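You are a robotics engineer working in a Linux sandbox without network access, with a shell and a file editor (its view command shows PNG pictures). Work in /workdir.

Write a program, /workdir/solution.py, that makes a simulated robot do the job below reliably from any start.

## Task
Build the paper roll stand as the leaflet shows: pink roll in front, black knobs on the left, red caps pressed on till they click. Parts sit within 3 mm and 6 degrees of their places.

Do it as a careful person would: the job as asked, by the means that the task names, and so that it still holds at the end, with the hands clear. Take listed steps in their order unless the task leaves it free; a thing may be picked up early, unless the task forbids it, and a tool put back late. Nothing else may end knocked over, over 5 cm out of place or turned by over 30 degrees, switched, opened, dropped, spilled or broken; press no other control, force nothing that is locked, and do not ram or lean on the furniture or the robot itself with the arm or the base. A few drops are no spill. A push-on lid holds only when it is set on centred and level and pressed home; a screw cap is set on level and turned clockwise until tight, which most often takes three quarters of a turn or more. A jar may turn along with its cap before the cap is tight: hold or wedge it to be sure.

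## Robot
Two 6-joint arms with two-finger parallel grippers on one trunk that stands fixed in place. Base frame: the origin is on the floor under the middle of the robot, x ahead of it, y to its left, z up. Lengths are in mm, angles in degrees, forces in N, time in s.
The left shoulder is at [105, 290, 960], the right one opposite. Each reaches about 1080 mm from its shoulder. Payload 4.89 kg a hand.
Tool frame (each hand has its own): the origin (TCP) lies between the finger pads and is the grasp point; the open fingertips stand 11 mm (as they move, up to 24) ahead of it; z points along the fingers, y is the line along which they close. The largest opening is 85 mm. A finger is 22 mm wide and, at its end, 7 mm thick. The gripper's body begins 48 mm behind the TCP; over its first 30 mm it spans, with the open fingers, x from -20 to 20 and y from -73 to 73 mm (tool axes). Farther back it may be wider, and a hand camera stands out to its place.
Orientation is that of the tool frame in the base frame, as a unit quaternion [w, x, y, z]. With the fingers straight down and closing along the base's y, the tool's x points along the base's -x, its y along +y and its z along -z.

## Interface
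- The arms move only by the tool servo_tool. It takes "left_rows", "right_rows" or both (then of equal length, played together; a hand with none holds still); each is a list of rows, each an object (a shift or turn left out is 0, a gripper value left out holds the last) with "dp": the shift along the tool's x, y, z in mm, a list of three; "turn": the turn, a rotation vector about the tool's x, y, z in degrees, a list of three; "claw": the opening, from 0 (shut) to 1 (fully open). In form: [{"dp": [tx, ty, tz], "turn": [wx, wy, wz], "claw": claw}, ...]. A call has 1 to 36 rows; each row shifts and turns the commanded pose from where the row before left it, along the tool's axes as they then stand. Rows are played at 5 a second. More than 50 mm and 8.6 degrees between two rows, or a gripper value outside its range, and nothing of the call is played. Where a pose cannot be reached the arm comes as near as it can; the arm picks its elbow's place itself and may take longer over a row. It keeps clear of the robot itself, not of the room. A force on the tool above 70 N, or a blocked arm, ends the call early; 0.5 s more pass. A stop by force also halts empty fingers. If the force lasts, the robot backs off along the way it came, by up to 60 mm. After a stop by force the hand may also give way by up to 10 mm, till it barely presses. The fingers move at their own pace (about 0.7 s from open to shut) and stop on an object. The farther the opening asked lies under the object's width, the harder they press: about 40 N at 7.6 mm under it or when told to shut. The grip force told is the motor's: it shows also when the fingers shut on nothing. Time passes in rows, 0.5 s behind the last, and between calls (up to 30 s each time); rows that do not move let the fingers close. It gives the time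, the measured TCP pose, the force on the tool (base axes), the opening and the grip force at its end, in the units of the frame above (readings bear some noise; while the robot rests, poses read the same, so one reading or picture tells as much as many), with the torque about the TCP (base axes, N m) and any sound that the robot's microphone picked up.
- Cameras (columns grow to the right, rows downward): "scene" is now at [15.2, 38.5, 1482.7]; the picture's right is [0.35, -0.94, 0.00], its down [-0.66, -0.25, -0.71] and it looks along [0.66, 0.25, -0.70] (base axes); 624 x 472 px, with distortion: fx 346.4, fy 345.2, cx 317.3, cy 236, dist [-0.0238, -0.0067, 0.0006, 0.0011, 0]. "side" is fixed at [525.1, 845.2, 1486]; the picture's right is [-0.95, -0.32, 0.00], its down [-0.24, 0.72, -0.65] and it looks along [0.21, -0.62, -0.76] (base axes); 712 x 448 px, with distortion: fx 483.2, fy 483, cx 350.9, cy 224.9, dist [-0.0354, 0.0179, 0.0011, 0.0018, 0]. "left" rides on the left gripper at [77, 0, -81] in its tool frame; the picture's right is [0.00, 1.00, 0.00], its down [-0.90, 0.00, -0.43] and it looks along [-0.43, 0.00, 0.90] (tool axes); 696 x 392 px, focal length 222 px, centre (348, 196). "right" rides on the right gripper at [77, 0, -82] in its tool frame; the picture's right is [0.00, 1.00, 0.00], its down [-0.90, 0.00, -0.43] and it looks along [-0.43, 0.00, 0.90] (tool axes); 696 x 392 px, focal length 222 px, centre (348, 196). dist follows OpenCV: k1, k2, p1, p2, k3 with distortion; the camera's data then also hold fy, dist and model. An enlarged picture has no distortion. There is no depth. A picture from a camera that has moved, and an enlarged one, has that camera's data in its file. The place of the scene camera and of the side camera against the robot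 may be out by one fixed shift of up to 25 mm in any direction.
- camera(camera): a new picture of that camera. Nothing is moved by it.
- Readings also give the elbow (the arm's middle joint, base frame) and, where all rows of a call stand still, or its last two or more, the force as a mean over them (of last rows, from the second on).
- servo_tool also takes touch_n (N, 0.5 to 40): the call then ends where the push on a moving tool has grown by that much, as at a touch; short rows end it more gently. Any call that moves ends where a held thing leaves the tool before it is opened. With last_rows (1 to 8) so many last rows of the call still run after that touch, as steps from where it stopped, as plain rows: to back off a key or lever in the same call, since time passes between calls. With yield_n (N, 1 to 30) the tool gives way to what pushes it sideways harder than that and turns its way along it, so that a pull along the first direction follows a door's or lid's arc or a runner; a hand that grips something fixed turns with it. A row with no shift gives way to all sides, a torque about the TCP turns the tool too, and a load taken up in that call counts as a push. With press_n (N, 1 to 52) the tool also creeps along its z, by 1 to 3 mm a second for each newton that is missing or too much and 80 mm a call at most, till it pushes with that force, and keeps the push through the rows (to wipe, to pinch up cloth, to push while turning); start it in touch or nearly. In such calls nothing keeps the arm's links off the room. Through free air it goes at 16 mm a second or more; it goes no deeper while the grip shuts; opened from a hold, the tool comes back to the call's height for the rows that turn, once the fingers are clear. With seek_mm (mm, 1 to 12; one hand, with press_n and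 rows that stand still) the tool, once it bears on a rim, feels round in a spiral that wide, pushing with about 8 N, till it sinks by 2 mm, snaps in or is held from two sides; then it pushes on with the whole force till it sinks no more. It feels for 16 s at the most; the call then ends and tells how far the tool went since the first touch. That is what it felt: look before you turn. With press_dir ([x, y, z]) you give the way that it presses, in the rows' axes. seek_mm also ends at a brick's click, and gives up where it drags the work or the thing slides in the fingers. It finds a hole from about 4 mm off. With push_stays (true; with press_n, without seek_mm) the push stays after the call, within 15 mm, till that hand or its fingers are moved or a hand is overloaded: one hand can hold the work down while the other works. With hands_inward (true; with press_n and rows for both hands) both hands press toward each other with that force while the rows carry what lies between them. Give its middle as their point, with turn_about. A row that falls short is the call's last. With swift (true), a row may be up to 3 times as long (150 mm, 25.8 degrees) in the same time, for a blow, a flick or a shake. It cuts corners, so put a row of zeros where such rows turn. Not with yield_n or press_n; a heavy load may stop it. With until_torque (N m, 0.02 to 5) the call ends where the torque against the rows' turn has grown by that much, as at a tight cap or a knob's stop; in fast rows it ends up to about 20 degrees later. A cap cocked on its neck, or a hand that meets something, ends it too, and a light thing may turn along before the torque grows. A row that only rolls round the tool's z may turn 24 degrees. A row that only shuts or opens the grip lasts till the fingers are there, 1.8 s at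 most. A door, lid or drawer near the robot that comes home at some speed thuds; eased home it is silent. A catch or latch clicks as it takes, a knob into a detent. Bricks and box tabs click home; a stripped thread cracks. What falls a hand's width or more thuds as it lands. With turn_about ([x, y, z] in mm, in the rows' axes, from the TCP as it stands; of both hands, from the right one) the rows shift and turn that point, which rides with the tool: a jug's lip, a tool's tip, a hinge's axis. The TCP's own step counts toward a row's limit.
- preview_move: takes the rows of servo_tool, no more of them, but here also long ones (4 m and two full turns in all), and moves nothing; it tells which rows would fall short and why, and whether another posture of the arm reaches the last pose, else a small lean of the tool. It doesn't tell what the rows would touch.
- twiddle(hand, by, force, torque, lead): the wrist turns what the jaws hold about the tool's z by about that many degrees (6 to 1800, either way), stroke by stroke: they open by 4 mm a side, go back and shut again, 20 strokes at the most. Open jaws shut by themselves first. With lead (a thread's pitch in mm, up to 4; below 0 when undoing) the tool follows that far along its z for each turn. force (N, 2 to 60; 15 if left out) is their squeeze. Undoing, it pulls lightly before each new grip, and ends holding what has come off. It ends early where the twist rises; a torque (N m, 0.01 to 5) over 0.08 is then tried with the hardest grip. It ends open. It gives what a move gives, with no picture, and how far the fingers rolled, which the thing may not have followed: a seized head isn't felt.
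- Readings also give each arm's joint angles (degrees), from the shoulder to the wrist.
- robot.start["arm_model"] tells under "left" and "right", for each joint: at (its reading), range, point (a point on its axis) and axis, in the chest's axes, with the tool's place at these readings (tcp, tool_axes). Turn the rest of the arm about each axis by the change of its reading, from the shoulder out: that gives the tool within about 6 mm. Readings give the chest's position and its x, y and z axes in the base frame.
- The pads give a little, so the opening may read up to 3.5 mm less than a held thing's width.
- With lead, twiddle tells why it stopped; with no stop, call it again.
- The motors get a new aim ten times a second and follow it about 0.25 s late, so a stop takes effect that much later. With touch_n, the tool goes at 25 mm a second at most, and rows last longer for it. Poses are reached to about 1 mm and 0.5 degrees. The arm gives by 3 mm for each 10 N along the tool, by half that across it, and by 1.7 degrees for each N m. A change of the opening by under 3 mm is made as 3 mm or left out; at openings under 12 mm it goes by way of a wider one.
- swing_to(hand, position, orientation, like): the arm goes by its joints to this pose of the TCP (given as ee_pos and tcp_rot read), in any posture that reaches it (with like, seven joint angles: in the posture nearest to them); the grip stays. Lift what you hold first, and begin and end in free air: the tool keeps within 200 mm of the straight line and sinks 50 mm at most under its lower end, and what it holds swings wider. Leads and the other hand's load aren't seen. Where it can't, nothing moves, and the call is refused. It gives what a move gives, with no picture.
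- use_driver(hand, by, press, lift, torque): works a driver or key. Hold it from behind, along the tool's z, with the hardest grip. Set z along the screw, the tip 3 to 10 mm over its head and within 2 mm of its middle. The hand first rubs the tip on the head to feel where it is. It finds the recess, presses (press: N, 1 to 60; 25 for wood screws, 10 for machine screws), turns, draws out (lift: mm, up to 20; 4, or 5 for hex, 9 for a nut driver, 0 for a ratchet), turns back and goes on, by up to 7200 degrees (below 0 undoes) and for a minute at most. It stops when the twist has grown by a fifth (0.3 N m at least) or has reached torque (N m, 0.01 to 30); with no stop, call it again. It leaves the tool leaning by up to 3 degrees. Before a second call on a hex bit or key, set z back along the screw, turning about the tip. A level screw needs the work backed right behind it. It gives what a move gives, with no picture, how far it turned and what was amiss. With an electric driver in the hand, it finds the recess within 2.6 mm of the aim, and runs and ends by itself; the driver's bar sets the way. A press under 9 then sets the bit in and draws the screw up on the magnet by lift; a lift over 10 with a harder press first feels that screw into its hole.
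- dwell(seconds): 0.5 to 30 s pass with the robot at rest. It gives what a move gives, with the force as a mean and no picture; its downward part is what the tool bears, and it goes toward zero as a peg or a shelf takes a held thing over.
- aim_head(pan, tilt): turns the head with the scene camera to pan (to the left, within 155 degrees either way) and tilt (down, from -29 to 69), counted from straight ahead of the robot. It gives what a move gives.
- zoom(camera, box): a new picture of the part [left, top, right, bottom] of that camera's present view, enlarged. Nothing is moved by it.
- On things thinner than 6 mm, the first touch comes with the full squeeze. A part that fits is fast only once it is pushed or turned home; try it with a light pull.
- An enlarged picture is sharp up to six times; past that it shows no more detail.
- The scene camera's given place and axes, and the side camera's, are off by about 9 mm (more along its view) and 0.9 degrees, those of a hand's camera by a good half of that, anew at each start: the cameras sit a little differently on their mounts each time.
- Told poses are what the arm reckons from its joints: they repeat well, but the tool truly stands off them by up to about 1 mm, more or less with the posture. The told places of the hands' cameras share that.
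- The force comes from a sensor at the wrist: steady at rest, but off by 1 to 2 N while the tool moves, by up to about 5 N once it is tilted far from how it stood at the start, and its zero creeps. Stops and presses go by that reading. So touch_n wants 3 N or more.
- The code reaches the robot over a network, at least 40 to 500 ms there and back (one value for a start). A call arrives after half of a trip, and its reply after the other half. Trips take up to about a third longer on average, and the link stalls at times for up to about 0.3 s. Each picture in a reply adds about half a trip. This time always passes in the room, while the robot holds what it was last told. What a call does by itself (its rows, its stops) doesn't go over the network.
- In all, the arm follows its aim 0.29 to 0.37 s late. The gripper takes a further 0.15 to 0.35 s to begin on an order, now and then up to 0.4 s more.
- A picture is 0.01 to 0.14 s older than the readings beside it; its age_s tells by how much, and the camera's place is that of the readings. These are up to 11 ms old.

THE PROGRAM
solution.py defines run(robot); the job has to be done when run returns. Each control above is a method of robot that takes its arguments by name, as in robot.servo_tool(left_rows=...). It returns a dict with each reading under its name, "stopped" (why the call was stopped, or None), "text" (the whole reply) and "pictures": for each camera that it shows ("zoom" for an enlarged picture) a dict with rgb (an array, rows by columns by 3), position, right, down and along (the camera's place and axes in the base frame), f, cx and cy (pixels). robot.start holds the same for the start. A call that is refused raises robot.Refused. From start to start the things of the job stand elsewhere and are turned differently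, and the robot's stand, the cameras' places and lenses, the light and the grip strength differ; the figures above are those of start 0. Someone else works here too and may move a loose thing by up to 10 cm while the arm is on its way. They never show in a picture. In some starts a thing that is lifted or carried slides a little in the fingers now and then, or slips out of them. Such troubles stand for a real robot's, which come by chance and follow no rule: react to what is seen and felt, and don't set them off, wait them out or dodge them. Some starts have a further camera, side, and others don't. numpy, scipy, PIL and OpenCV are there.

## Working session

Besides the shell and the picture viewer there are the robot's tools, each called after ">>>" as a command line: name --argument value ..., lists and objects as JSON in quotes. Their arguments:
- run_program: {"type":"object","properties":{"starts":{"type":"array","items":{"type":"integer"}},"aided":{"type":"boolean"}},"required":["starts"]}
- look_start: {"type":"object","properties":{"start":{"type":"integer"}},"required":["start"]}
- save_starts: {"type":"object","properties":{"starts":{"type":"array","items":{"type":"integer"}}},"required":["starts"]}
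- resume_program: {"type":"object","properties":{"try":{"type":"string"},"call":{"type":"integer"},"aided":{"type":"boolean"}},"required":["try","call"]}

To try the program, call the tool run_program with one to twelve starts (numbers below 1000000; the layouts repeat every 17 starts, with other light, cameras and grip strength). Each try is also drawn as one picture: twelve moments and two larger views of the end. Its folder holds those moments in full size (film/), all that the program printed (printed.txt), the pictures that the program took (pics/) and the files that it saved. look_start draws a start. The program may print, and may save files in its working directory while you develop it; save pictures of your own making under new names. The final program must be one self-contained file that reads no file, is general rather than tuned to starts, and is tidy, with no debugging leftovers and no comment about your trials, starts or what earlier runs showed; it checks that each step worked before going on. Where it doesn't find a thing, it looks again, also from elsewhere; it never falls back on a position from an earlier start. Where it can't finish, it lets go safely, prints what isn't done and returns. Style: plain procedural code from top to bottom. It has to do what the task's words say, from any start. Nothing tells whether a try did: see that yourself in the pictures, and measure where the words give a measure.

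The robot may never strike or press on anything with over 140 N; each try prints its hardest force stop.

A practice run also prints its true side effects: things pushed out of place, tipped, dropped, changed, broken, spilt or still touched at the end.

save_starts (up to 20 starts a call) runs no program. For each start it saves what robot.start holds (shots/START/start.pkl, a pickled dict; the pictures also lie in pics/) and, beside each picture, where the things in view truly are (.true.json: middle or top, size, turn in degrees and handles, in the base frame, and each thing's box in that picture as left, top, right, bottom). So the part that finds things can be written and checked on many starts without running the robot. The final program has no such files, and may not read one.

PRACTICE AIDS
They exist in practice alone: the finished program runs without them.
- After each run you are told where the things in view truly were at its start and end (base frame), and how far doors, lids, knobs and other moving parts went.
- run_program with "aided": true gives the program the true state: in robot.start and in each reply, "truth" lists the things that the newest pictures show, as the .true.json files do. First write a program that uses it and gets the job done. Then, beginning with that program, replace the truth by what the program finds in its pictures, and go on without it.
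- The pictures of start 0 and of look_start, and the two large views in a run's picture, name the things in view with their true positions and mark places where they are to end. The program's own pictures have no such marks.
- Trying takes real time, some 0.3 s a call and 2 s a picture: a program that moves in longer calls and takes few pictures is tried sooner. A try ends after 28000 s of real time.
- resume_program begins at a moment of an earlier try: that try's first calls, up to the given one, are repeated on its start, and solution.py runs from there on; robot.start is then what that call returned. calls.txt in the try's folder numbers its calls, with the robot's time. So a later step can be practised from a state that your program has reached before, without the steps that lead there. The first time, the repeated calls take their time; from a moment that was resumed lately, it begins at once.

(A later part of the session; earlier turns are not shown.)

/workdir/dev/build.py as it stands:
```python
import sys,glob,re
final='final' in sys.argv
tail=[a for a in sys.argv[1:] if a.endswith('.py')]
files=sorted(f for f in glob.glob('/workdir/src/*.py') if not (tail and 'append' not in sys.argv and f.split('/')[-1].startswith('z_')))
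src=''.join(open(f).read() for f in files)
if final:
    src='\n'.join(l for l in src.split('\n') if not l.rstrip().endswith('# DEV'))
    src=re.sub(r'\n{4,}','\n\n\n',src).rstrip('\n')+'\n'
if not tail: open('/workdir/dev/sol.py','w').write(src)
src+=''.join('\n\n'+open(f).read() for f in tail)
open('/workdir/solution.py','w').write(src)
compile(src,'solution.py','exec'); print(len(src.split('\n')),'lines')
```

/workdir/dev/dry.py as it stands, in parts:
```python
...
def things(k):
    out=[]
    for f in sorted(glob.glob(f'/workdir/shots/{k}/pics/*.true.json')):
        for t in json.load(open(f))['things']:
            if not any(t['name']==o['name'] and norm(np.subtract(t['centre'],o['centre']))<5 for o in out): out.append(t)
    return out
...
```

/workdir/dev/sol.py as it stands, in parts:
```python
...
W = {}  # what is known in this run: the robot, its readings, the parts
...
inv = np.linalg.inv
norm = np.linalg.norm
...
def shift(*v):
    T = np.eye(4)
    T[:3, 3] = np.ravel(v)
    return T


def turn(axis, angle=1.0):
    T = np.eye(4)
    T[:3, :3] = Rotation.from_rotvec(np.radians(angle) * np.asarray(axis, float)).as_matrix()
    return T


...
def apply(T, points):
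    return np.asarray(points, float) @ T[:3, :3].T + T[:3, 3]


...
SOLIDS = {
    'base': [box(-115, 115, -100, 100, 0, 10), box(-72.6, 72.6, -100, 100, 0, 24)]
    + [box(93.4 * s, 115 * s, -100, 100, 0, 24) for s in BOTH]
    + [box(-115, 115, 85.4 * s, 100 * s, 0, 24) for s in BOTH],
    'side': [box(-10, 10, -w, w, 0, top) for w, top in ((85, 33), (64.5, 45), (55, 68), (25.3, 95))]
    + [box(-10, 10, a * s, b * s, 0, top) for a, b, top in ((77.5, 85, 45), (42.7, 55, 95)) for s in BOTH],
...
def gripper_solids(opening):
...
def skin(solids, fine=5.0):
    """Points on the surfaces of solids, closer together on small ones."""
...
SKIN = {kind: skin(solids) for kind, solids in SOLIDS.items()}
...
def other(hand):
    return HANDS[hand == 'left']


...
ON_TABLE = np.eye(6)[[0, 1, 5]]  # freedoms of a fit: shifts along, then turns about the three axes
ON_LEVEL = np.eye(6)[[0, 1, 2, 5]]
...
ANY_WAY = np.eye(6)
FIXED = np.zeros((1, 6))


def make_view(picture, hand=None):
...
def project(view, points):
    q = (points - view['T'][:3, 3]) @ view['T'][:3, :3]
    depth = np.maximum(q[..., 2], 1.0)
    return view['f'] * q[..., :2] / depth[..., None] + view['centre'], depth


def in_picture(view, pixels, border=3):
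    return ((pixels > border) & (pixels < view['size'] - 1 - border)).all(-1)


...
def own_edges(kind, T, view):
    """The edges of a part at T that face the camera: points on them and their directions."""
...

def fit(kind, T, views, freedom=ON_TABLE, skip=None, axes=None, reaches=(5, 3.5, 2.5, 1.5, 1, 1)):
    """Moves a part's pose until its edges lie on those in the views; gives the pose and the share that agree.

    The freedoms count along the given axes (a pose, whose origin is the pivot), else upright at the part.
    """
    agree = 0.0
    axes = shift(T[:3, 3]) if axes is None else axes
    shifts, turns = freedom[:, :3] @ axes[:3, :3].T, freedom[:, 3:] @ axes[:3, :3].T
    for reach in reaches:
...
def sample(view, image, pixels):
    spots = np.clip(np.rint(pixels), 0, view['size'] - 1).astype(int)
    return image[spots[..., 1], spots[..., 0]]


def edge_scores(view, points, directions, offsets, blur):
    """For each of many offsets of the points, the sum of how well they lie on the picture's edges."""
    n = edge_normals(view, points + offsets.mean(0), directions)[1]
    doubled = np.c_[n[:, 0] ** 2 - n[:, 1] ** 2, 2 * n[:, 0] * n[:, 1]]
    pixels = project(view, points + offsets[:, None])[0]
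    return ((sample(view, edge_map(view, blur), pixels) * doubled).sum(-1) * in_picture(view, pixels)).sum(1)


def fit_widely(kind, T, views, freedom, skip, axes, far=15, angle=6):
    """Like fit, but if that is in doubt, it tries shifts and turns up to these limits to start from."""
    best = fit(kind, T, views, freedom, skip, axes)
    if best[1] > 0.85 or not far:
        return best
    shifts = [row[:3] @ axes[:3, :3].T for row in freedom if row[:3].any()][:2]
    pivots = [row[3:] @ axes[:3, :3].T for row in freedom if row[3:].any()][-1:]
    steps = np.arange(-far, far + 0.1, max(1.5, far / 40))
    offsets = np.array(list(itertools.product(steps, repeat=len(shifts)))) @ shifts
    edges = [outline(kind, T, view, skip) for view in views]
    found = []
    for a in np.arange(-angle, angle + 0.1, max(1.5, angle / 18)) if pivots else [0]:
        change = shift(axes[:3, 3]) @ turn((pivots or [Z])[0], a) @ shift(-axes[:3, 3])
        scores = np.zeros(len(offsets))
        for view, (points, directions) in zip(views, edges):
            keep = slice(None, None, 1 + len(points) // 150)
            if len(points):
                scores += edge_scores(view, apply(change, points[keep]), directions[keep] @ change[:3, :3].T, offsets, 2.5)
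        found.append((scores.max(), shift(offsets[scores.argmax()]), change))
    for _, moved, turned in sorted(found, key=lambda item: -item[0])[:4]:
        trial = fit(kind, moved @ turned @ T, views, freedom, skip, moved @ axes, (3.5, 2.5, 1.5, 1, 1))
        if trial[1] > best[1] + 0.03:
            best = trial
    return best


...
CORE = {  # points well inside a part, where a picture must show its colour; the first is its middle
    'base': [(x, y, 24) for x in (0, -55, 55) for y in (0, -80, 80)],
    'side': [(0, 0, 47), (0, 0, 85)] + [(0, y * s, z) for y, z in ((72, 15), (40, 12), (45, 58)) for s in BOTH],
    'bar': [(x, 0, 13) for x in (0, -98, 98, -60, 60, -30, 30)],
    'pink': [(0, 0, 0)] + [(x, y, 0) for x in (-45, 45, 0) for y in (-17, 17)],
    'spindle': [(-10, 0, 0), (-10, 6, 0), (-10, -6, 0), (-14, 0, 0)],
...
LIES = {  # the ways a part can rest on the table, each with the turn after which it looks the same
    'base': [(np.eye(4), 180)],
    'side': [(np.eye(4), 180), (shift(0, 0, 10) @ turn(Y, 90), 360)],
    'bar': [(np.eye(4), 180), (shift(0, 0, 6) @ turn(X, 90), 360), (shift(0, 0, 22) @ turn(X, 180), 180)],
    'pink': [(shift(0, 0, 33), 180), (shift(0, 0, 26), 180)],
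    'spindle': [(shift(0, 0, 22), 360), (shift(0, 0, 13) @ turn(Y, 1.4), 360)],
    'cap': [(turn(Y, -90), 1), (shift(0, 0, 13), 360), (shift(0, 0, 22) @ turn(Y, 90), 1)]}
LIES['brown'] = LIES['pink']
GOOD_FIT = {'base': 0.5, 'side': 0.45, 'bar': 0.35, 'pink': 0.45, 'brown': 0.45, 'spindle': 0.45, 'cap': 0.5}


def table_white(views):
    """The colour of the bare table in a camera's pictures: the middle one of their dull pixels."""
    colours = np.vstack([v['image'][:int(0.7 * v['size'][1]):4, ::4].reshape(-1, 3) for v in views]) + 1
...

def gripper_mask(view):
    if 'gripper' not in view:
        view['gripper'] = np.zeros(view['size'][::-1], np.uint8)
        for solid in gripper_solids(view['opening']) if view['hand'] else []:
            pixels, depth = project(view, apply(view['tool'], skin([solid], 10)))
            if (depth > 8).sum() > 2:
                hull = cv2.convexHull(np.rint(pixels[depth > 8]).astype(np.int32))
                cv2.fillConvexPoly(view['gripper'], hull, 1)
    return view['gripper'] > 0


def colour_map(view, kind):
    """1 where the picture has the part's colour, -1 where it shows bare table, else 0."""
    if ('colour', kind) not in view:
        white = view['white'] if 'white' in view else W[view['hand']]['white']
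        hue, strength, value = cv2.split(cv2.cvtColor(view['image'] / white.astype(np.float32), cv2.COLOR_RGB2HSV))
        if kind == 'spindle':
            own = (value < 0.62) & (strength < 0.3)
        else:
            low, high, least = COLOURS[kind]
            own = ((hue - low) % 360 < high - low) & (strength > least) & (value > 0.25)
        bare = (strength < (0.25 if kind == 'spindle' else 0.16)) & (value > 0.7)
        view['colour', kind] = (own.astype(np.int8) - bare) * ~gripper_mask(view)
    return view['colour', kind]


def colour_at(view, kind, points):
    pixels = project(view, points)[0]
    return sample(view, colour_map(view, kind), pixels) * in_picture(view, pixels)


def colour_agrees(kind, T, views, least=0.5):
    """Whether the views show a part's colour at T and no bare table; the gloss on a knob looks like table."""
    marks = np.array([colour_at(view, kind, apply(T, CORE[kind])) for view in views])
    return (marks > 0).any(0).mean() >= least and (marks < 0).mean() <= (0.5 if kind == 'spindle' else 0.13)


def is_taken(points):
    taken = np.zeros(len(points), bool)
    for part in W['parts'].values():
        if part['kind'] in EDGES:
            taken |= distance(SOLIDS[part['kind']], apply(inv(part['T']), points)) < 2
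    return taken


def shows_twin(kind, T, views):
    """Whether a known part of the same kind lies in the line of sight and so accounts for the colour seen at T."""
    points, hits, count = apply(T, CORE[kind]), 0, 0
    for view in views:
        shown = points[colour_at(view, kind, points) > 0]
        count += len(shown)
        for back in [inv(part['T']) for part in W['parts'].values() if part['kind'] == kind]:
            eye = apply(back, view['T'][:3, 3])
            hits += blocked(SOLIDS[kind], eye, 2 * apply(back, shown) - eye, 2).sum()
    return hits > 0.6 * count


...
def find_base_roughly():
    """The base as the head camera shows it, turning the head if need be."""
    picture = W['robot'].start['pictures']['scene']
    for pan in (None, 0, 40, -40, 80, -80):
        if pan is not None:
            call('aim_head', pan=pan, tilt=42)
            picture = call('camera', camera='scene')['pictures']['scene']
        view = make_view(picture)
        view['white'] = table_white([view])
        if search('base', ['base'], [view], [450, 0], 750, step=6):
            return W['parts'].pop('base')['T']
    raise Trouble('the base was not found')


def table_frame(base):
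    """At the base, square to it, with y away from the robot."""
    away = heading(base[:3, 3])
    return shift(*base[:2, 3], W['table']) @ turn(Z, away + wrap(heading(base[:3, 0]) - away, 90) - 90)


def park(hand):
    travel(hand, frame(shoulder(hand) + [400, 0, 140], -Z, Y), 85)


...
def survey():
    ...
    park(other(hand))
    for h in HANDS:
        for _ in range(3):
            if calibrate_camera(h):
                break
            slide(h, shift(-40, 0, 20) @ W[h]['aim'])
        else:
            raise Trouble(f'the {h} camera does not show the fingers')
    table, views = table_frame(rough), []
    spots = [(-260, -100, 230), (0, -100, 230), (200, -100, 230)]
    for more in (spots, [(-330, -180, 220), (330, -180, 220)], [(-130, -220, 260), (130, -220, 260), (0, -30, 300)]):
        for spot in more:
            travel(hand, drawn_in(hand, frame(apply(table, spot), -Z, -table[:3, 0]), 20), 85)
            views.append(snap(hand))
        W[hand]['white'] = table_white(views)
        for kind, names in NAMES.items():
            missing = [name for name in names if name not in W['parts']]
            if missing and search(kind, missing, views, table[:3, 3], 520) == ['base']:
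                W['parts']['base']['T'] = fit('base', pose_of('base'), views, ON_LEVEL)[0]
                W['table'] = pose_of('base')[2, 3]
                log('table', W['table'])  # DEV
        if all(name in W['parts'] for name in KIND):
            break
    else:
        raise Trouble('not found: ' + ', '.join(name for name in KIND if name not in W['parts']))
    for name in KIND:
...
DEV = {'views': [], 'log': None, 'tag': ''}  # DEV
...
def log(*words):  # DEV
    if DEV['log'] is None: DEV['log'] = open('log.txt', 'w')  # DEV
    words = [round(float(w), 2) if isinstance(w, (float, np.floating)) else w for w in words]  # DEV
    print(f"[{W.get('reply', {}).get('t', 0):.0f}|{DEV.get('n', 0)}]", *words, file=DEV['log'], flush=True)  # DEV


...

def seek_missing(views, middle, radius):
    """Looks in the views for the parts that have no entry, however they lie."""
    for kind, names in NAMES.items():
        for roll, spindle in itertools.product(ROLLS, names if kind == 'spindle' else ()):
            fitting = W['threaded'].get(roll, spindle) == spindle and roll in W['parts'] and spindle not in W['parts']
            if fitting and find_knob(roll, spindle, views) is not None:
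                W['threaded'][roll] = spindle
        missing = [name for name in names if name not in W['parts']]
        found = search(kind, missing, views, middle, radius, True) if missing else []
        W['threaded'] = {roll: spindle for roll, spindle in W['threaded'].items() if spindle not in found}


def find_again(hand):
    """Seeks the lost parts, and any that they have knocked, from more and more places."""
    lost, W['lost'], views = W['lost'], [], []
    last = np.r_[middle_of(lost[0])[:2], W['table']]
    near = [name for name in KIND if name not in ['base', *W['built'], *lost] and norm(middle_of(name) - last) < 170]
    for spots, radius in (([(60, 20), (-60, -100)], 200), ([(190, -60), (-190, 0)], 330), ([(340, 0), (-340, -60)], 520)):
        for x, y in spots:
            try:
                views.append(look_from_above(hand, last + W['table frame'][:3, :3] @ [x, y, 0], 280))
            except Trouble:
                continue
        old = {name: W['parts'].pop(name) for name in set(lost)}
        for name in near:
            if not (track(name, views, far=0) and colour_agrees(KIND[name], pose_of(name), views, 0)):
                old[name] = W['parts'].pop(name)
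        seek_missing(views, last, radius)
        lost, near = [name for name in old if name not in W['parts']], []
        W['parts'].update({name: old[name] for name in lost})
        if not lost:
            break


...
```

View /workdir/pics/a.png

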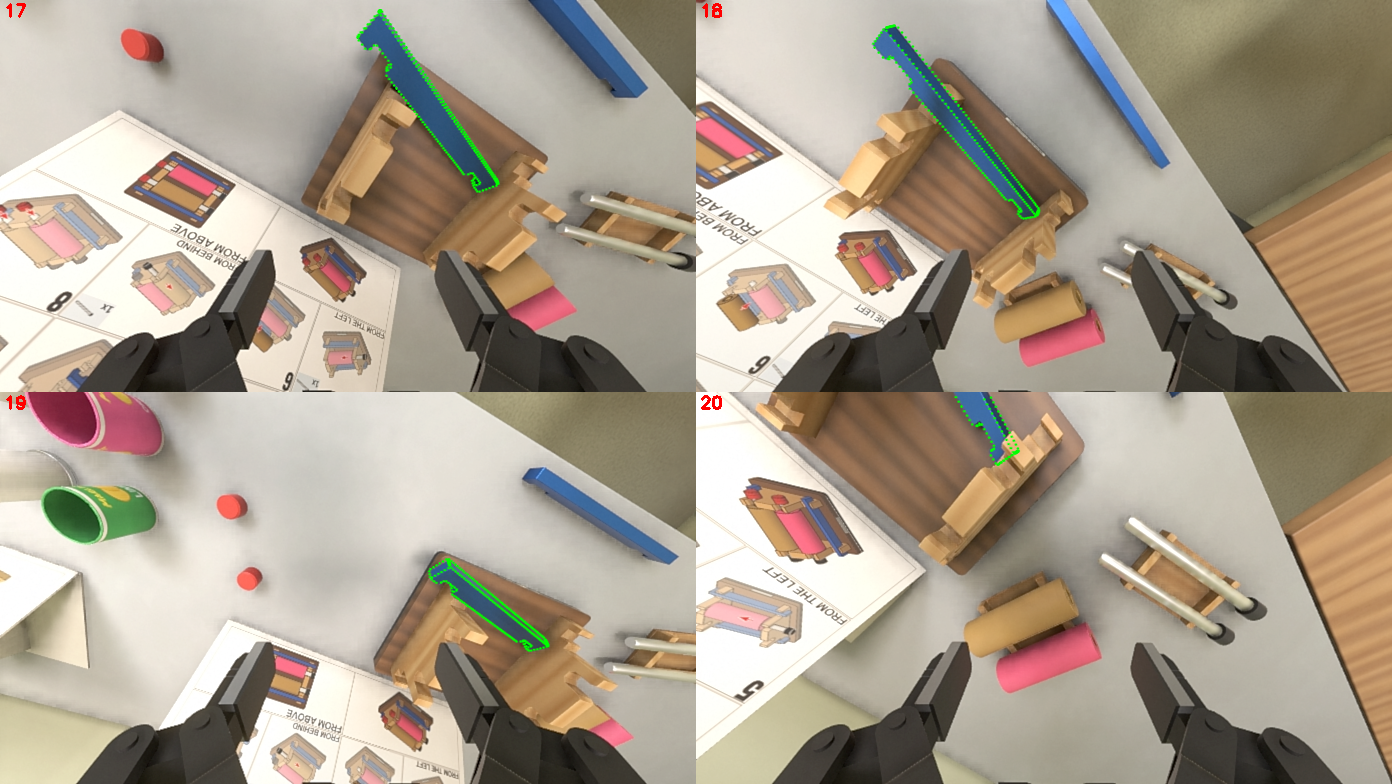

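```bash
cd /workdir; cp -r src /tmp/src_w6; cat dev/ed.py; python - <<'E'
import re
s=open('src/d_search.py').read()
a=s.index('def gripper_mask(view):'); b=s.index('def colour_map(view, kind):')
s=s[:a]+'''def covered(view, solids, T):
    """The pixels that solids at T cover."""
    mask = np.zeros(view['size'][::-1], np.uint8)
    for solid in solids:
        pixels, depth = project(view, apply(T, skin([solid], 10)))
        if (depth > 8).sum() > 2:
            cv2.fillConvexPoly(mask, cv2.convexHull(np.rint(pixels[depth > 8]).astype(np.int32)), 1)
    return mask > 0


def gripper_mask(view):
    if 'gripper' not in view:
        view['gripper'] = covered(view, gripper_solids(view['opening']) if view['hand'] else [], view.get('tool'))
    return view['gripper']


'''+s[b:]
a=s.index('def shows_twin(kind, T, views):')
s=s[:a]+'''def without_known(kind, view):
    """The view without the colour of a kind where known things that have this colour account for it."""
    colours = colour_map(view, kind).copy()
    for part in W['parts'].values():
        if part['kind'] == kind or {kind, part['kind']} <= WOODEN:
            colours[covered(view, SOLIDS[part['kind']], part['T']) & (colours > 0)] = 0
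    return {**view, ('colour', kind): colours}


def spots_round(middle, radius, step):
    grid = np.arange(-radius, radius + 1, step)
    offsets = np.stack(np.meshgrid(grid, grid, [0]), -1).reshape(-1, 3)
    return offsets[norm(offsets, axis=1) < radius] + [middle[0], middle[1], W['table']]


def coloured(kind, views, points, witnesses):
    """Those points, outside the known parts, at which so many views show the kind's colour and none bare table."""
    marks = np.array([colour_at(view, kind, points) for view in views])
    points = points[((marks > 0).sum(0) >= witnesses) & (marks >= 0).all(0)]
    return points[~is_taken(points)]


def guesses(kind, views, middles, lie, yaws, witnesses):
    """Poses, with their scores, of a part that lies in the given way with its middle at one of the points."""
    found = []
    for yaw in yaws if len(middles) else ():
        T = turn(Z, yaw) @ shift(-apply(lie, CORE[kind][0])) @ lie
        alive, misses = middles, np.zeros(len(middles))
        for point in apply(T, CORE[kind][1:]):
            marks = np.array([colour_at(view, kind, alive + point) for view in views])
            misses = misses + ((marks > 0).sum(0) < witnesses) + 2 * (marks < 0).any(0)
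            alive, misses = alive[misses < 3], misses[misses < 3]
        for x in (15, 60, 100, 140, 185) if kind == 'spindle' else ():
            alive = alive[np.any([colour_at(view, kind, alive + apply(T, [x, 0, 0])) < 0 for view in views], 0)]
        cells = np.floor(alive[:, :2] / 140) @ [1, 100]
        for cell in np.unique(cells):
            group = alive[cells == cell]
            centre = group.mean(0)
            score, count = np.zeros(len(group)), 0
            for view in views:
                points, directions = own_edges(kind, shift(centre) @ T, view)
                pixels = project(view, points)[0]
                keep = np.flatnonzero(in_picture(view, pixels) & ~sample(view, gripper_mask(view), pixels))
                keep = keep[::1 + len(points) // 110]
                if len(keep):
                    score += edge_scores(view, points[keep], directions[keep], group - centre, 1.4)
                    count += len(keep)
            found += [(score[k] / (count + 50), shift(group[k]) @ T) for k in np.argsort(-score)[:3]]
    return found


def best_of(kind, found, most):
    """The best guesses that differ from each other."""
    chosen = []
    for _, T in sorted(found, key=lambda item: -item[0])[:400]:
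        if len(chosen) < most and all(norm(apply(T, CORE[kind]) - apply(C, CORE[kind]), axis=1).max() > 9 for C in chosen):
            chosen.append(T)
    if kind == 'spindle':  # the gloss and the shadow along the shaft mislead about its heading
        chosen += [T @ turn(Z, a) for T in chosen[:3] for a in np.arange(-4.5, 5)]
    return chosen


def resting(kind, views, spots, lies):
    """Likely poses of a part that rests on the table in one of the given ways."""
    poses = []
    for lie, period in lies:
        middles = coloured(kind, views, spots + apply(lie, CORE[kind][0]) * Z, 1)
        poses += best_of(kind, guesses(kind, views, middles, lie, np.arange(0, period, 1.5 if kind == 'spindle' else 3), 1), 10)
    return poses


def propped(kind, views, spots):
    """Likely poses of a part that has fallen onto other things."""
    middles = np.vstack([coloured(kind, views, spots[k % 3::3] + height * Z, 2) for k, height in enumerate(range(10, 111, 4))])
    long, across = (Y, X) if kind == 'side' else (X, Y)
    poses = []
    for spin in SPINS.get(kind, [0]):
        found = [guess for tilt in TILTS[kind]
                 for guess in guesses(kind, views, middles, turn(across, tilt) @ turn(long, spin), range(0, 360, 4), 2)]
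        poses += best_of(kind, found, 4 if kind in SPINS else 10)
    return poses


def search(kind, names, views, spots, fallen=False):
    """Looks for the named parts of one kind over the spots; those that it finds are entered, and their names given."""
    def possible(T):
        return not is_taken(apply(T, CORE[kind])).any() and apply(T, SKIN[kind])[:, 2].min() > W['table'] - 4

    def fitted(poses, freedom, rounds, handicap):
        for T in filter(possible, poses):
            for reaches in rounds:
                T, agree = fit(kind, T, views, freedom, (), shift(apply(T, CORE[kind][0])), reaches)
            if possible(T) and colour_agrees(kind, T, views):
                witnesses = sum((colour_at(view, kind, apply(T, CORE[kind])) > 0).mean() > 0.3 for view in views)
                yield agree - handicap + 0.2 * (witnesses > 1), agree - handicap, T

    for name in names:
        W['parts'].pop(name, None)
    views = [without_known(kind, view) for view in views] if fallen else views
    poses, done = resting(kind, views, spots, LIES[kind][:3 if fallen else 1]), []
    for name in names:
        fits = list(fitted(poses, ON_LEVEL if kind in ('pink', 'brown') else ON_TABLE, [FINE], 0))
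        if fallen and not any(agree > GOOD_FIT[kind] + 0.25 for _, agree, _ in fits):
            fits += fitted(propped(kind, views, spots), ANY_WAY, [(9, 7, 5, 5), FINE], 0.1)
        _, agree, T = max(fits, key=lambda result: result[0], default=(0, 0, None))
        log('search', name, *([] if T is None else [T[:3, 3], 'up', T[2, :3]]), np.sort([f[1] for f in fits])[::-1][:10])  # DEV
        if agree < GOOD_FIT[kind]:
            break
        W['parts'][name] = {'kind': kind, 'T': T}
        done.append(name)
    return done


'''
s=s.replace("LIES['brown'] = LIES['pink']\n","""LIES['brown'] = LIES['pink']
SPINS = {'side': range(0, 91, 15), 'bar': range(0, 181, 45)}  # on other things: turns about a part's long axis
TILTS = {'side': (0, -13, 13), 'bar': (0, -12, 12, -24, 24), 'spindle': (0, -8, 8, -16, 16, -24, 24),  # and its slopes
         'pink': (0, 12, 24, 36, 90), 'brown': (0, 12, 24, 36, 90), 'cap': (-90, 0, 90)}
WOODEN = {'side', 'brown', 'rest', 'cradle'}
""")
open('src/d_search.py','w').write(s)
s=open('src/c_vision.py').read()
s=s.replace("FIXED = np.zeros((1, 6))\n","FIXED = np.zeros((1, 6))\nFINE = (5, 3.5, 2.5, 1.5, 1, 1)  # how far a fit looks for edges, round by round\n")
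s=s.replace("reaches=(5, 3.5, 2.5, 1.5, 1, 1)):","reaches=FINE):").replace("moved @ axes, (3.5, 2.5, 1.5, 1, 1))","moved @ axes, FINE[1:])")
open('src/c_vision.py','w').write(s)
s=open('src/e_looking.py').read()
s=s.replace("search('base', ['base'], [view], [450, 0], 750, step=6)","search('base', ['base'], [view], spots_round([450, 0], 900, 6))")
s=s.replace('''def park(hand):''','''def spots_in_front(middle, radius):
    """Points of the table round the middle, as far back as the foot of the leaflet."""
    spots = spots_round(middle, radius, 3)
    return spots[apply(inv(W['table frame']), spots)[:, 1] < 165]


def park(hand):''')
s=s.replace('''    table, views = table_frame(rough), []
    spots = [(-260, -100, 230), (0, -100, 230), (200, -100, 230)]
    for more in (spots, [(-330, -180, 220), (330, -180, 220)], [(-130, -220, 260), (130, -220, 260), (0, -30, 300)]):
        for spot in more:
''','''    table = W['table frame'] = table_frame(rough)
    views = []
    for spots in ([(-340, -150, 220), (-190, -100, 230), (0, -100, 230), (170, -100, 230), (300, -130, 230)],
                  [(-130, -220, 260), (130, -220, 260)], [(-260, -40, 280), (0, -30, 300), (260, -40, 280)]):
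        for spot in spots:
''')
s=s.replace("search(kind, missing, views, table[:3, 3], 520) == ['base']","search(kind, missing, views, spots_in_front(table[:3, 3], 520)) == ['base']")
open('src/e_looking.py','w').write(s)
s=open('src/z_main.py').read()
s=s.replace("def seek_missing(views, middle, radius):","def seek_missing(views, spots):").replace("search(kind, missing, views, middle, radius, True)","search(kind, missing, views, spots, True)").replace("seek_missing(views, last, radius)","seek_missing(views, spots_in_front(last, radius))")
s=s.replace("([(60, 20), (-60, -100)], 200), ([(190, -60), (-190, 0)], 330), ([(340, 0), (-340, -60)], 520)","([(60, 20), (-60, -100)], 220), ([(190, -60), (-190, 0)], 360), ([(340, 0), (-340, -60)], 600)")
open('src/z_main.py','w').write(s)
E
grep -n "search(\|guesses(\|shows_twin\|propped" src/*.py dev/*.py | grep -v "^dev/sol.py\|^src/d_search"; python dev/build.py; cat src/h_rolls.py
```

```text
def sub(path, old, new, count=1):
    path='/workdir/src/'+path; s=open(path).read(); assert old in s, (path, old); open(path,'w').write(s.replace(old,new,count))
def cut(path, start, end=None, new=''):
    path='/workdir/src/'+path; s=open(path).read(); i=s.index(start); j=s.index(end,i) if end else len(s); open(path,'w').write(s[:i]+new+s[j:])
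src/e_looking.py:199:        if search('base', ['base'], [view], spots_round([450, 0], 900, 6)):
src/e_looking.py:249:            if missing and search(kind, missing, views, spots_in_front(table[:3, 3], 520)) == ['base']:
src/z_main.py:37:        found = search(kind, missing, views, spots, True) if missing else []
dev/m1.py:18:        off,ok=search(d,uv,n,max(2,rng*d['f']/250))
dev/m5.py:40:                off,ok=search(d,uv,n,max(2,rng*d['f']/250))
dev/m6.py:26:        off,ok=search(p,uv,n,rng);obs.append((uv+off[:,None]*n,n,ok))
dev/meas.py:20:def search(d,uv,n,rng,thr=4):
dev/surv.py:26:        search(kind,names,views,table[:3,3],520)
dev/t1.py:14:    search('base',['base'],V[:1],[500,0],700,step=6)
dev/t1.py:19:        t0=time.time(); got=search(kind,names,views,B[:3,3],450)
2265 lines
# ---------------------------------------------------------------- rolls, spindles and caps

KNOB_GAP = 31  # between the knob and the roll while the two are carried
LANE = skin([box(-320, 110, -14, 14, -14, 14), box(-70, 70, -40, 40, -14, 34)], 8)  # the room that threading takes


def fingertip_pushes(point, way):
    """Tool poses that put the edge of the shut fingertips at the point, to push along x (way 1) or against it."""
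    poses = []
    for (slant, cost), swing in itertools.product(((60, 0), (75, 0.5), (45, 0.5)), (0, 25, 50, -25, 65)):
        sin, cos = np.sin(np.radians(slant)), np.cos(np.radians(slant))
        z = np.array([way * cos, 0, -sin])
        origin = -11 * np.array([way * sin, 0, cos]) - fingertip(0) * z
        for s in BOTH:
            G = frame(origin, z, s * Y)
            poses.append((shift(point) @ turn(X, swing) @ G, cost + abs(swing) / 25 + (way * G[0, 0] > 0)))
    return poses


def best_push(hand, spindle, way, length):
    """The best tool pose, in the spindle's frame, to push it by that length at its knob (way 1) or at its tip."""
    start = same_poses(spindle)[0]
    tools = fingertip_pushes((-20 if way > 0 else 202, 0, 0), way)
    for cost, G in sorted(((cost + reach_cost(hand, start @ G, 20), G) for G, cost in tools), key=lambda o: o[0]):
        poses = [start @ shift(way * x, 0, 0) @ G for x in (-12, length)]
        if cost < np.inf and all(spare_reach(hand, T) > 5 and clearance(hand, T, 0, [spindle], 8) > 2 for T in poses):
            return G
    return None


def push_spindle(hand, spindle, way, length):
    """Pushes a spindle along itself with the shut fingertips, which stay at its end."""
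    start, G = same_poses(spindle)[0], best_push(hand, spindle, way, length)
    if G is None:
        raise Trouble(f'the {hand} hand cannot get at {spindle}')
    travel(hand, start @ shift(-12 * way, 0, 0) @ G, 0)
    slide(hand, start @ shift(way * length, 0, 0) @ G, 3, touch_n=6)
    W['parts'][spindle]['T'] = start @ shift((inv(start) @ W[hand]['T'] @ inv(G))[0, 3], 0, 0)


def shift_spindle(spindle, by):
    """Has whichever hand gets at it push a spindle along itself; gives that hand."""
    way = np.sign(by)
    hand = min(W['hands'], key=lambda h: best_push(h, spindle, way, abs(by)) is None)
    take_over(hand)
    push_spindle(hand, spindle, way, abs(by))
    draw_back(hand, spindle, way)
    return hand


def draw_back(hand, spindle, way):
    slide(hand, shift(-12 * way * pose_of(spindle)[:3, 0]) @ W[hand]['aim'])


def threading_cost(hand, G, skip, T):
    """What it costs to thread a roll that lies at T, x the way the spindle goes in, with the grip G on the spindle."""
    reach = max(reach_cost(hand, T @ shift(x, 0, 0) @ G) for x in (-300, -130))
    if reach == np.inf or min(clearance(hand, T @ shift(x, 0, 0) @ G, 28, skip, 8) for x in (-300, -225, -150)) < 6:
        return np.inf
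    gap = gap_to_parts(apply(T, LANE), skip, 30)
    return reach + beyond_table(apply(T, [(-210, 0, 0)])) / 12 + (30 - gap) / 8 if gap > 6 else np.inf


def threading_spots(hand, grips, roll, spindle, moving=False):
    """The best poses on the table to thread a roll at, with their costs; beside the spindle, unless that is moving."""
    table, spots, best = W['table frame'], [], []
    for x, y, yaw in itertools.product(range(-400, 401, 25), range(-250, 101, 15), range(0, 360, 15)):
        T = table @ shift(x, y, 26) @ turn(Z, yaw)
        if beyond_table(apply(T, [(-65, -30, 0), (-65, 30, 0), (65, -30, 0), (65, 30, 0)])) < 10:
            spots.append((np.hypot(x, y) / 200 + beyond_table(apply(T, [(-210, 0, 0)])) / 12, T))
    for least, T in sorted(spots, key=lambda spot: spot[0]):
        if len(best) > 5 and least > best[5][1]:
            break
        line = apply(T, [(x, 0, -8) for x in range(-310, 101, 30)])
        beside = distance(SOLIDS['spindle'], apply(inv(pose_of(spindle)), line[8:])).min()
        if (moving or beside > 55) and gap_to_parts(line, [roll, spindle], 20) == 20:
            take = min(reach_cost(W['hands'][0], T @ frame((0, 0, 12), -Z, s * Y)) for s in BOTH)
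            cost = min(threading_cost(hand, G, [roll, spindle], T) + extra for G, extra in grips)
            best.append((T, norm((T - table)[:2, 3]) / 200 + take + cost))
            best.sort(key=lambda spot: spot[1])
    return [spot for spot in best[:6] if spot[1] < np.inf]


def threading_grips(hand, spindle):
    """The best few grips for threading that the hand can take the spindle with where it lies."""
    ways = [choose_grip(hand, spindle, [grip], [(same_poses(spindle)[0], 0)]) for grip in spindle_grips()]
    ways = sorted(filter(None, ways), key=lambda way: way[0])[:4]
    return [(G, (cost - ways[0][0]) / 2) for cost, G, *_ in ways]


def shift_for_threading(roll, spindle):
    """Lays a spindle where it can be taken the right way for threading."""
    hand, grips = W['hands'][0], spindle_grips()[:6:2]
    for lane, _ in threading_spots(hand, grips, roll, spindle, True):
        W['parts']['way'] = {'kind': 'cradle', 'T': lane @ shift(0, 0, -26) @ turn(Z, 90)}
        spots = free_spots(spindle, LIES['spindle'][1][0], [hand])
        del W['parts']['way']
        spots = serving(spindle, spots, [hand], grips, [(lane @ shift(-297, 0, 0), 0)])
        if able_hands(spindle, spindle_grips(True), spots):
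            return move_to_table(spindle, spindle_grips(True), spots)
    raise Trouble(f'there is no room to thread the {roll}')


def lay_out(roll):
    """Gets a roll and a spindle to lie so that one hand can thread them; gives that hand and the spindle."""
    spare = sorted(set(NAMES['spindle']) - set(W['threaded'].values()),
                   key=lambda name: norm(middle_of(name) - shoulder(W['hands'][0])))
    for attempt in range(2):
        if attempt:
            shift_for_threading(roll, spare[0])
        for hand, spindle in itertools.product(W['hands'], spare):
            grips = threading_grips(hand, spindle)
            for (G, _), T in itertools.product(grips, [same_poses(roll)[0] @ turn(Z, a) for a in (0, 180)]):
                if T[2, 3] < W['table'] + 29 and threading_cost(hand, G, [roll, spindle], T) < 14:
                    W['parts'][roll]['T'] = T
                    return hand, spindle
            spots = threading_spots(hand, grips, roll, spindle) if grips else []
            spots = [(T @ turn(Z, a), cost) for T, cost in spots for a in (0, 180)]
            if able_hands(roll, roll_grips(), spots):
                turned = move_to_table(roll, roll_grips(), spots) % 2
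                W['parts'][roll]['T'] = pose_of(roll) @ turn(Z, 180 * turned)
                return hand, spindle
    raise Trouble(f'there is no room to thread the {roll}')


def sight(hand, roll, spindle):
    """Measures the spindle's tip and the roll's bore in one picture; gives how far the roll has moved along."""
    before = pose_of(roll)
    close = snap(hand, np.vstack([apply(pose_of(spindle), [(170, 0, 0)]), apply(before, [(-70, 0, 22)])]), 24)
    wide = snap(hand)
    track_in_hand(hand, spindle, [wide])
    track_in_hand(hand, spindle, [wide, close], np.eye(6)[[0, 2, 3, 4, 5]])
    if not track(roll, [close], np.eye(6)[[1, 2]], 12, 0, before):
        W['lost'].append(roll)
        raise Trouble(f'the {roll} is not where it was')


def thread(hand, spindle, roll):
    """Pushes a spindle into the roll that lies on the table, as far as the grip allows."""
    def goal(gap):
        return pose_of(roll) @ shift(-70 - gap, 0, -0.3)

    take_over(hand)
    grips = [(G, cost + min(30, threading_cost(hand, G, [roll, spindle], pose_of(roll)))) for G, cost in spindle_grips()]
    pick_up(hand, spindle, grips, [(goal(227), 0)], [roll])
    travel(hand, tool_for(hand, spindle, goal(227)))
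    sight(hand, roll, spindle)
    slide(hand, tool_for(hand, spindle, goal(212)), 5)
    sight(hand, roll, spindle)
    slide(hand, tool_for(hand, spindle, goal(207)), 5)
    slide(hand, tool_for(hand, spindle, goal(177)), 3, touch_n=5)
    rested = pose_of(roll)
    track(roll, [snap(hand, apply(rested, [(-70, 0, -26), (-40, 0, 26)]), 30)], np.eye(6)[:2], 30, 0, rested)
    pushed = (inv(rested) @ pose_of(roll))[0, 3]
    W['parts'][roll]['T'] = shift(0, 0, W['table'] + 26 - rested[2, 3]) @ pose_of(roll)
    if pushed > 12:
        slide(hand, tool_for(hand, spindle, rested @ shift(-70 - 227, 0, 0)), 5)
        raise Trouble(f'{spindle} missed the bore of the {roll}')
    slide(hand, tool_for(hand, spindle, rested @ shift(pushed - 70 - SPINDLE_GRIP - 20, 0, -0.8)), 5, touch_n=8)
    let_go(hand, 12, 60)
    W['parts'][spindle]['T'] = pose_of(roll) @ shift(-70 - SPINDLE_GRIP - 20, 0, -1.5)
    W['threaded'][roll] = spindle


def find_knob(roll, spindle, views):
    """Finds a spindle that sticks in a roll; gives the gap between its knob and the roll, None if there is none."""
    fits = []
    for T, gap in itertools.product([pose_of(roll) @ turn(Z, a) for a in (0, 180)], range(2, 190, 6)):
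        guess = T @ shift(-70 - gap, 0, -3.5 if gap > 70 else -1.5)
        if colour_agrees('spindle', guess, views):
            freedom = np.eye(6)[[0, 5] if gap > 50 else [0]]  # half way in, it can sit askew
            fits.append((*fit('spindle', guess, views, freedom, [spindle], T), T))
    found, agree, T = max(fits, key=lambda result: result[1], default=(None, 0, None))
    log('knob', len(fits), agree, *([(inv(T) @ found)[:3, 3]] if fits else []), 'view', views[0].get('id'))  # DEV
    if agree < 0.4:
        return None
    W['parts'][roll]['T'] = T
    W['parts'][spindle] = {'kind': 'spindle', 'T': found}
    return -70 - (inv(T) @ found)[0, 3]


def measure_gap(hand, roll):
    """Looks at a threaded roll on the table; gives the gap between it and the knob."""
    spindle = W['threaded'][roll]
    ends = apply(pose_of(roll), list(itertools.product((-200, -120, -40, 30, 100), (-40, 40), [0])))
    views = [look_from_above(hand, apply(pose_of(roll), [-50, 0, 0]), 190, points=ends)]
    entry = W['parts'].pop(spindle)
    gap = find_knob(roll, spindle, views) if track(roll, views, far=30, angle=15) else None
    if gap is None:
        W['parts'][spindle] = entry
        W['lost'] += [roll, spindle]
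        raise Trouble(f'the {roll} with {spindle} is not where it was')
    return gap


def hang_roll(roll, y):
    """Threads a roll on the table and lays it between the sides with its spindle in their slots."""
    hand = W['hands'][0]
    if roll not in W['threaded']:
        thread(*lay_out(roll), roll)
    spindle = W['threaded'][roll]
    take_over(hand)
    for _ in range(4):
        gap = measure_gap(hand, roll)
        if 24 < gap < KNOB_GAP + 6:
            break
        hand = shift_spindle(spindle, gap - KNOB_GAP)
    else:
        raise Trouble(f'{spindle} does not go through the {roll}')
    place = shift(0, y, AXLE_Z - 1.5)
    goals = [(pose_of('base') @ shift(0, 0, 2) @ place, 0)]
    hand = hand_for(roll, roll_grips(), goals, [spindle])
    pick_up(hand, roll, roll_grips(), goals, riders=[spindle])
    aside = shift(-np.clip((29 - gap) / 2, 0, 1.5), 0, 0)
    seat(hand, roll, aside @ place, 50)
    let_go(hand, 5, 60)
    enter(roll, place)
    enter(spindle, shift(KNOB_X, y, AXLE_Z))
    W['parts'][spindle]['T'] = pose_of('base') @ aside @ shift(-70 - gap, y, AXLE_Z)
    if max(inspect(hand, [roll, spindle], 15)) > 15:
        W['built'] = [name for name in W['built'] if name not in (roll, spindle)]
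        W['lost'] += [roll, spindle]
        raise Trouble(f'the {roll} does not hang in its place')


def push_home(roll):
    """Pushes a hung roll's spindle in from the left until the knob is at the side."""
    spindle = W['threaded'][roll]
    for _ in range(3):
        short = KNOB_X + 1.5 - on_stand(spindle)[0, 3]
        if short < 2:
            return
        if max(inspect(shift_spindle(spindle, short), [roll, spindle], 15)) > 15:
            break
    raise Trouble(f'{spindle} does not go home')


def cap_places(y):
    return [(shift(CAP_X, y, AXLE_Z) @ turn(X, swing), abs(swing) / 20) for swing in (0, 20, 35, -20, 50)]


def cap_needs():
    presses = [(T @ G, a + b) for T, a in cap_places(AXLE_Y)[:3] for G, b in cap_grips()]
    return [('right', presses), ('left', fingertip_pushes((KNOB_X - 20, AXLE_Y, AXLE_Z), 1))]


def nudge_both(targets):
    reply = call('servo_tool', **{hand + '_rows': rows_for(W[hand]['aim'], [T] * 3) for hand, T in targets.items()})
    for hand, T in targets.items():
        W[hand].update(aim=T, samples=0)
    return reply


def press_cap(roll):
    """The right hand presses a cap on a roll's spindle until it clicks, while the left one backs the knob."""
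    spindle = W['threaded'][roll]
    places = cap_places(W['places'][spindle][1, 3])
    goals = [(pose_of('base') @ T, cost) for T, cost in places]
    caps = [name for name in NAMES['cap'] if name not in W['built']]
    cap = next((name for name in caps if choose_grip('right', name, cap_grips(), goals, [spindle])), None)
    if cap is None:
        cap = caps[0]
        spots = [spot for lie, _ in LIES['cap'][:2] for spot in free_spots(cap, lie, ['right'])]
        move_to_table(cap, cap_grips(True), serving(cap, spots, ['right'], cap_grips(), goals, [spindle]))
    take_over('right')
    place = places[pick_up('right', cap, cap_grips(), goals, [spindle])][0]

    def goal(x):
        return tool_for('right', cap, pose_of('base') @ shift(x, 0, 0) @ place)

    hover('right', lambda: goal(32))
    stand = pose_of('base')
    axis = stand[:3, 0]
    close = [snap('right', apply(stand @ place, [(-5, 0, 0), (55, 0, 0)]), 22)]
    track_in_hand('right', cap, close)
    push_spindle('left', spindle, 1, KNOB_X + 1.5 - on_stand(spindle)[0, 3])
    slide('right', goal(18), 5)
    slide('right', goal(7), 3, touch_n=8)
    home, start = W['left']['T'][:3, 3], W['right']['force']
    for _ in range(40):
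        reply = nudge_both({'right': shift(-1.5 * axis) @ W['right']['aim'],
                            'left': shift(0.9 * (home - W['left']['T'][:3, 3])) @ W['left']['aim']})
        R = stand[:3, :3]  # DEV
        log('press', on_stand(cap)[:3, 3] - place[:3, 3], 'F', (W['right']['force'] - start) @ R, 'L', (W['left']['T'][:3, 3] - home) @ R, W['left']['force'] @ R, W['right']['opening'])  # DEV
        clicked = any(sound in reply['text'] for sound in ('click', 'snap'))
        if clicked or reply['stopped'] or (W['right']['force'] - start) @ axis > 48:
            break
    nudge_both({'right': W['right']['T'], 'left': shift(-3 * axis) @ W['left']['T']})
    draw_back('left', spindle, 1)
    if not clicked:
        slide('right', goal(25), 3, touch_n=12)
        raise Trouble(f'{cap} did not click on')
    slide('right', goal(0), 3)
    let_go('right', 12, 50)
    enter(cap, place)
    enter(spindle, W['places'][spindle])


def centre(roll):
    """Brings a capped spindle and its roll to the middle of their play between the sides."""
    spindle, hand = W['threaded'][roll], W['hands'][0]
    for _ in range(4):
        if max(inspect(hand, [roll, spindle], 5)) > 6:
            break
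        if on_stand(spindle)[0, 3] < KNOB_X - 1:
            hand = shift_spindle(spindle, KNOB_X + 0.5 - on_stand(spindle)[0, 3])
        elif abs(on_stand(roll)[0, 3]) > 1.5:
            goals = [(pose_of('base') @ W['places'][roll], 0)]
            hand = hand_for(roll, roll_grips(), goals, [spindle])
            off = on_stand(roll)[0, 3]
            pick_up(hand, roll, roll_grips(), goals, [spindle], lift=1.5)
            slide(hand, shift(-off * pose_of('base')[:3, 0]) @ W[hand]['aim'], 2)
            slide(hand, shift(0, 0, -1.5) @ W[hand]['aim'])
            let_go(hand, 5, 60)
            enter(roll, W['places'][roll])
        else:
            return
    raise Trouble(f'the {roll} does not hang in the middle')
```

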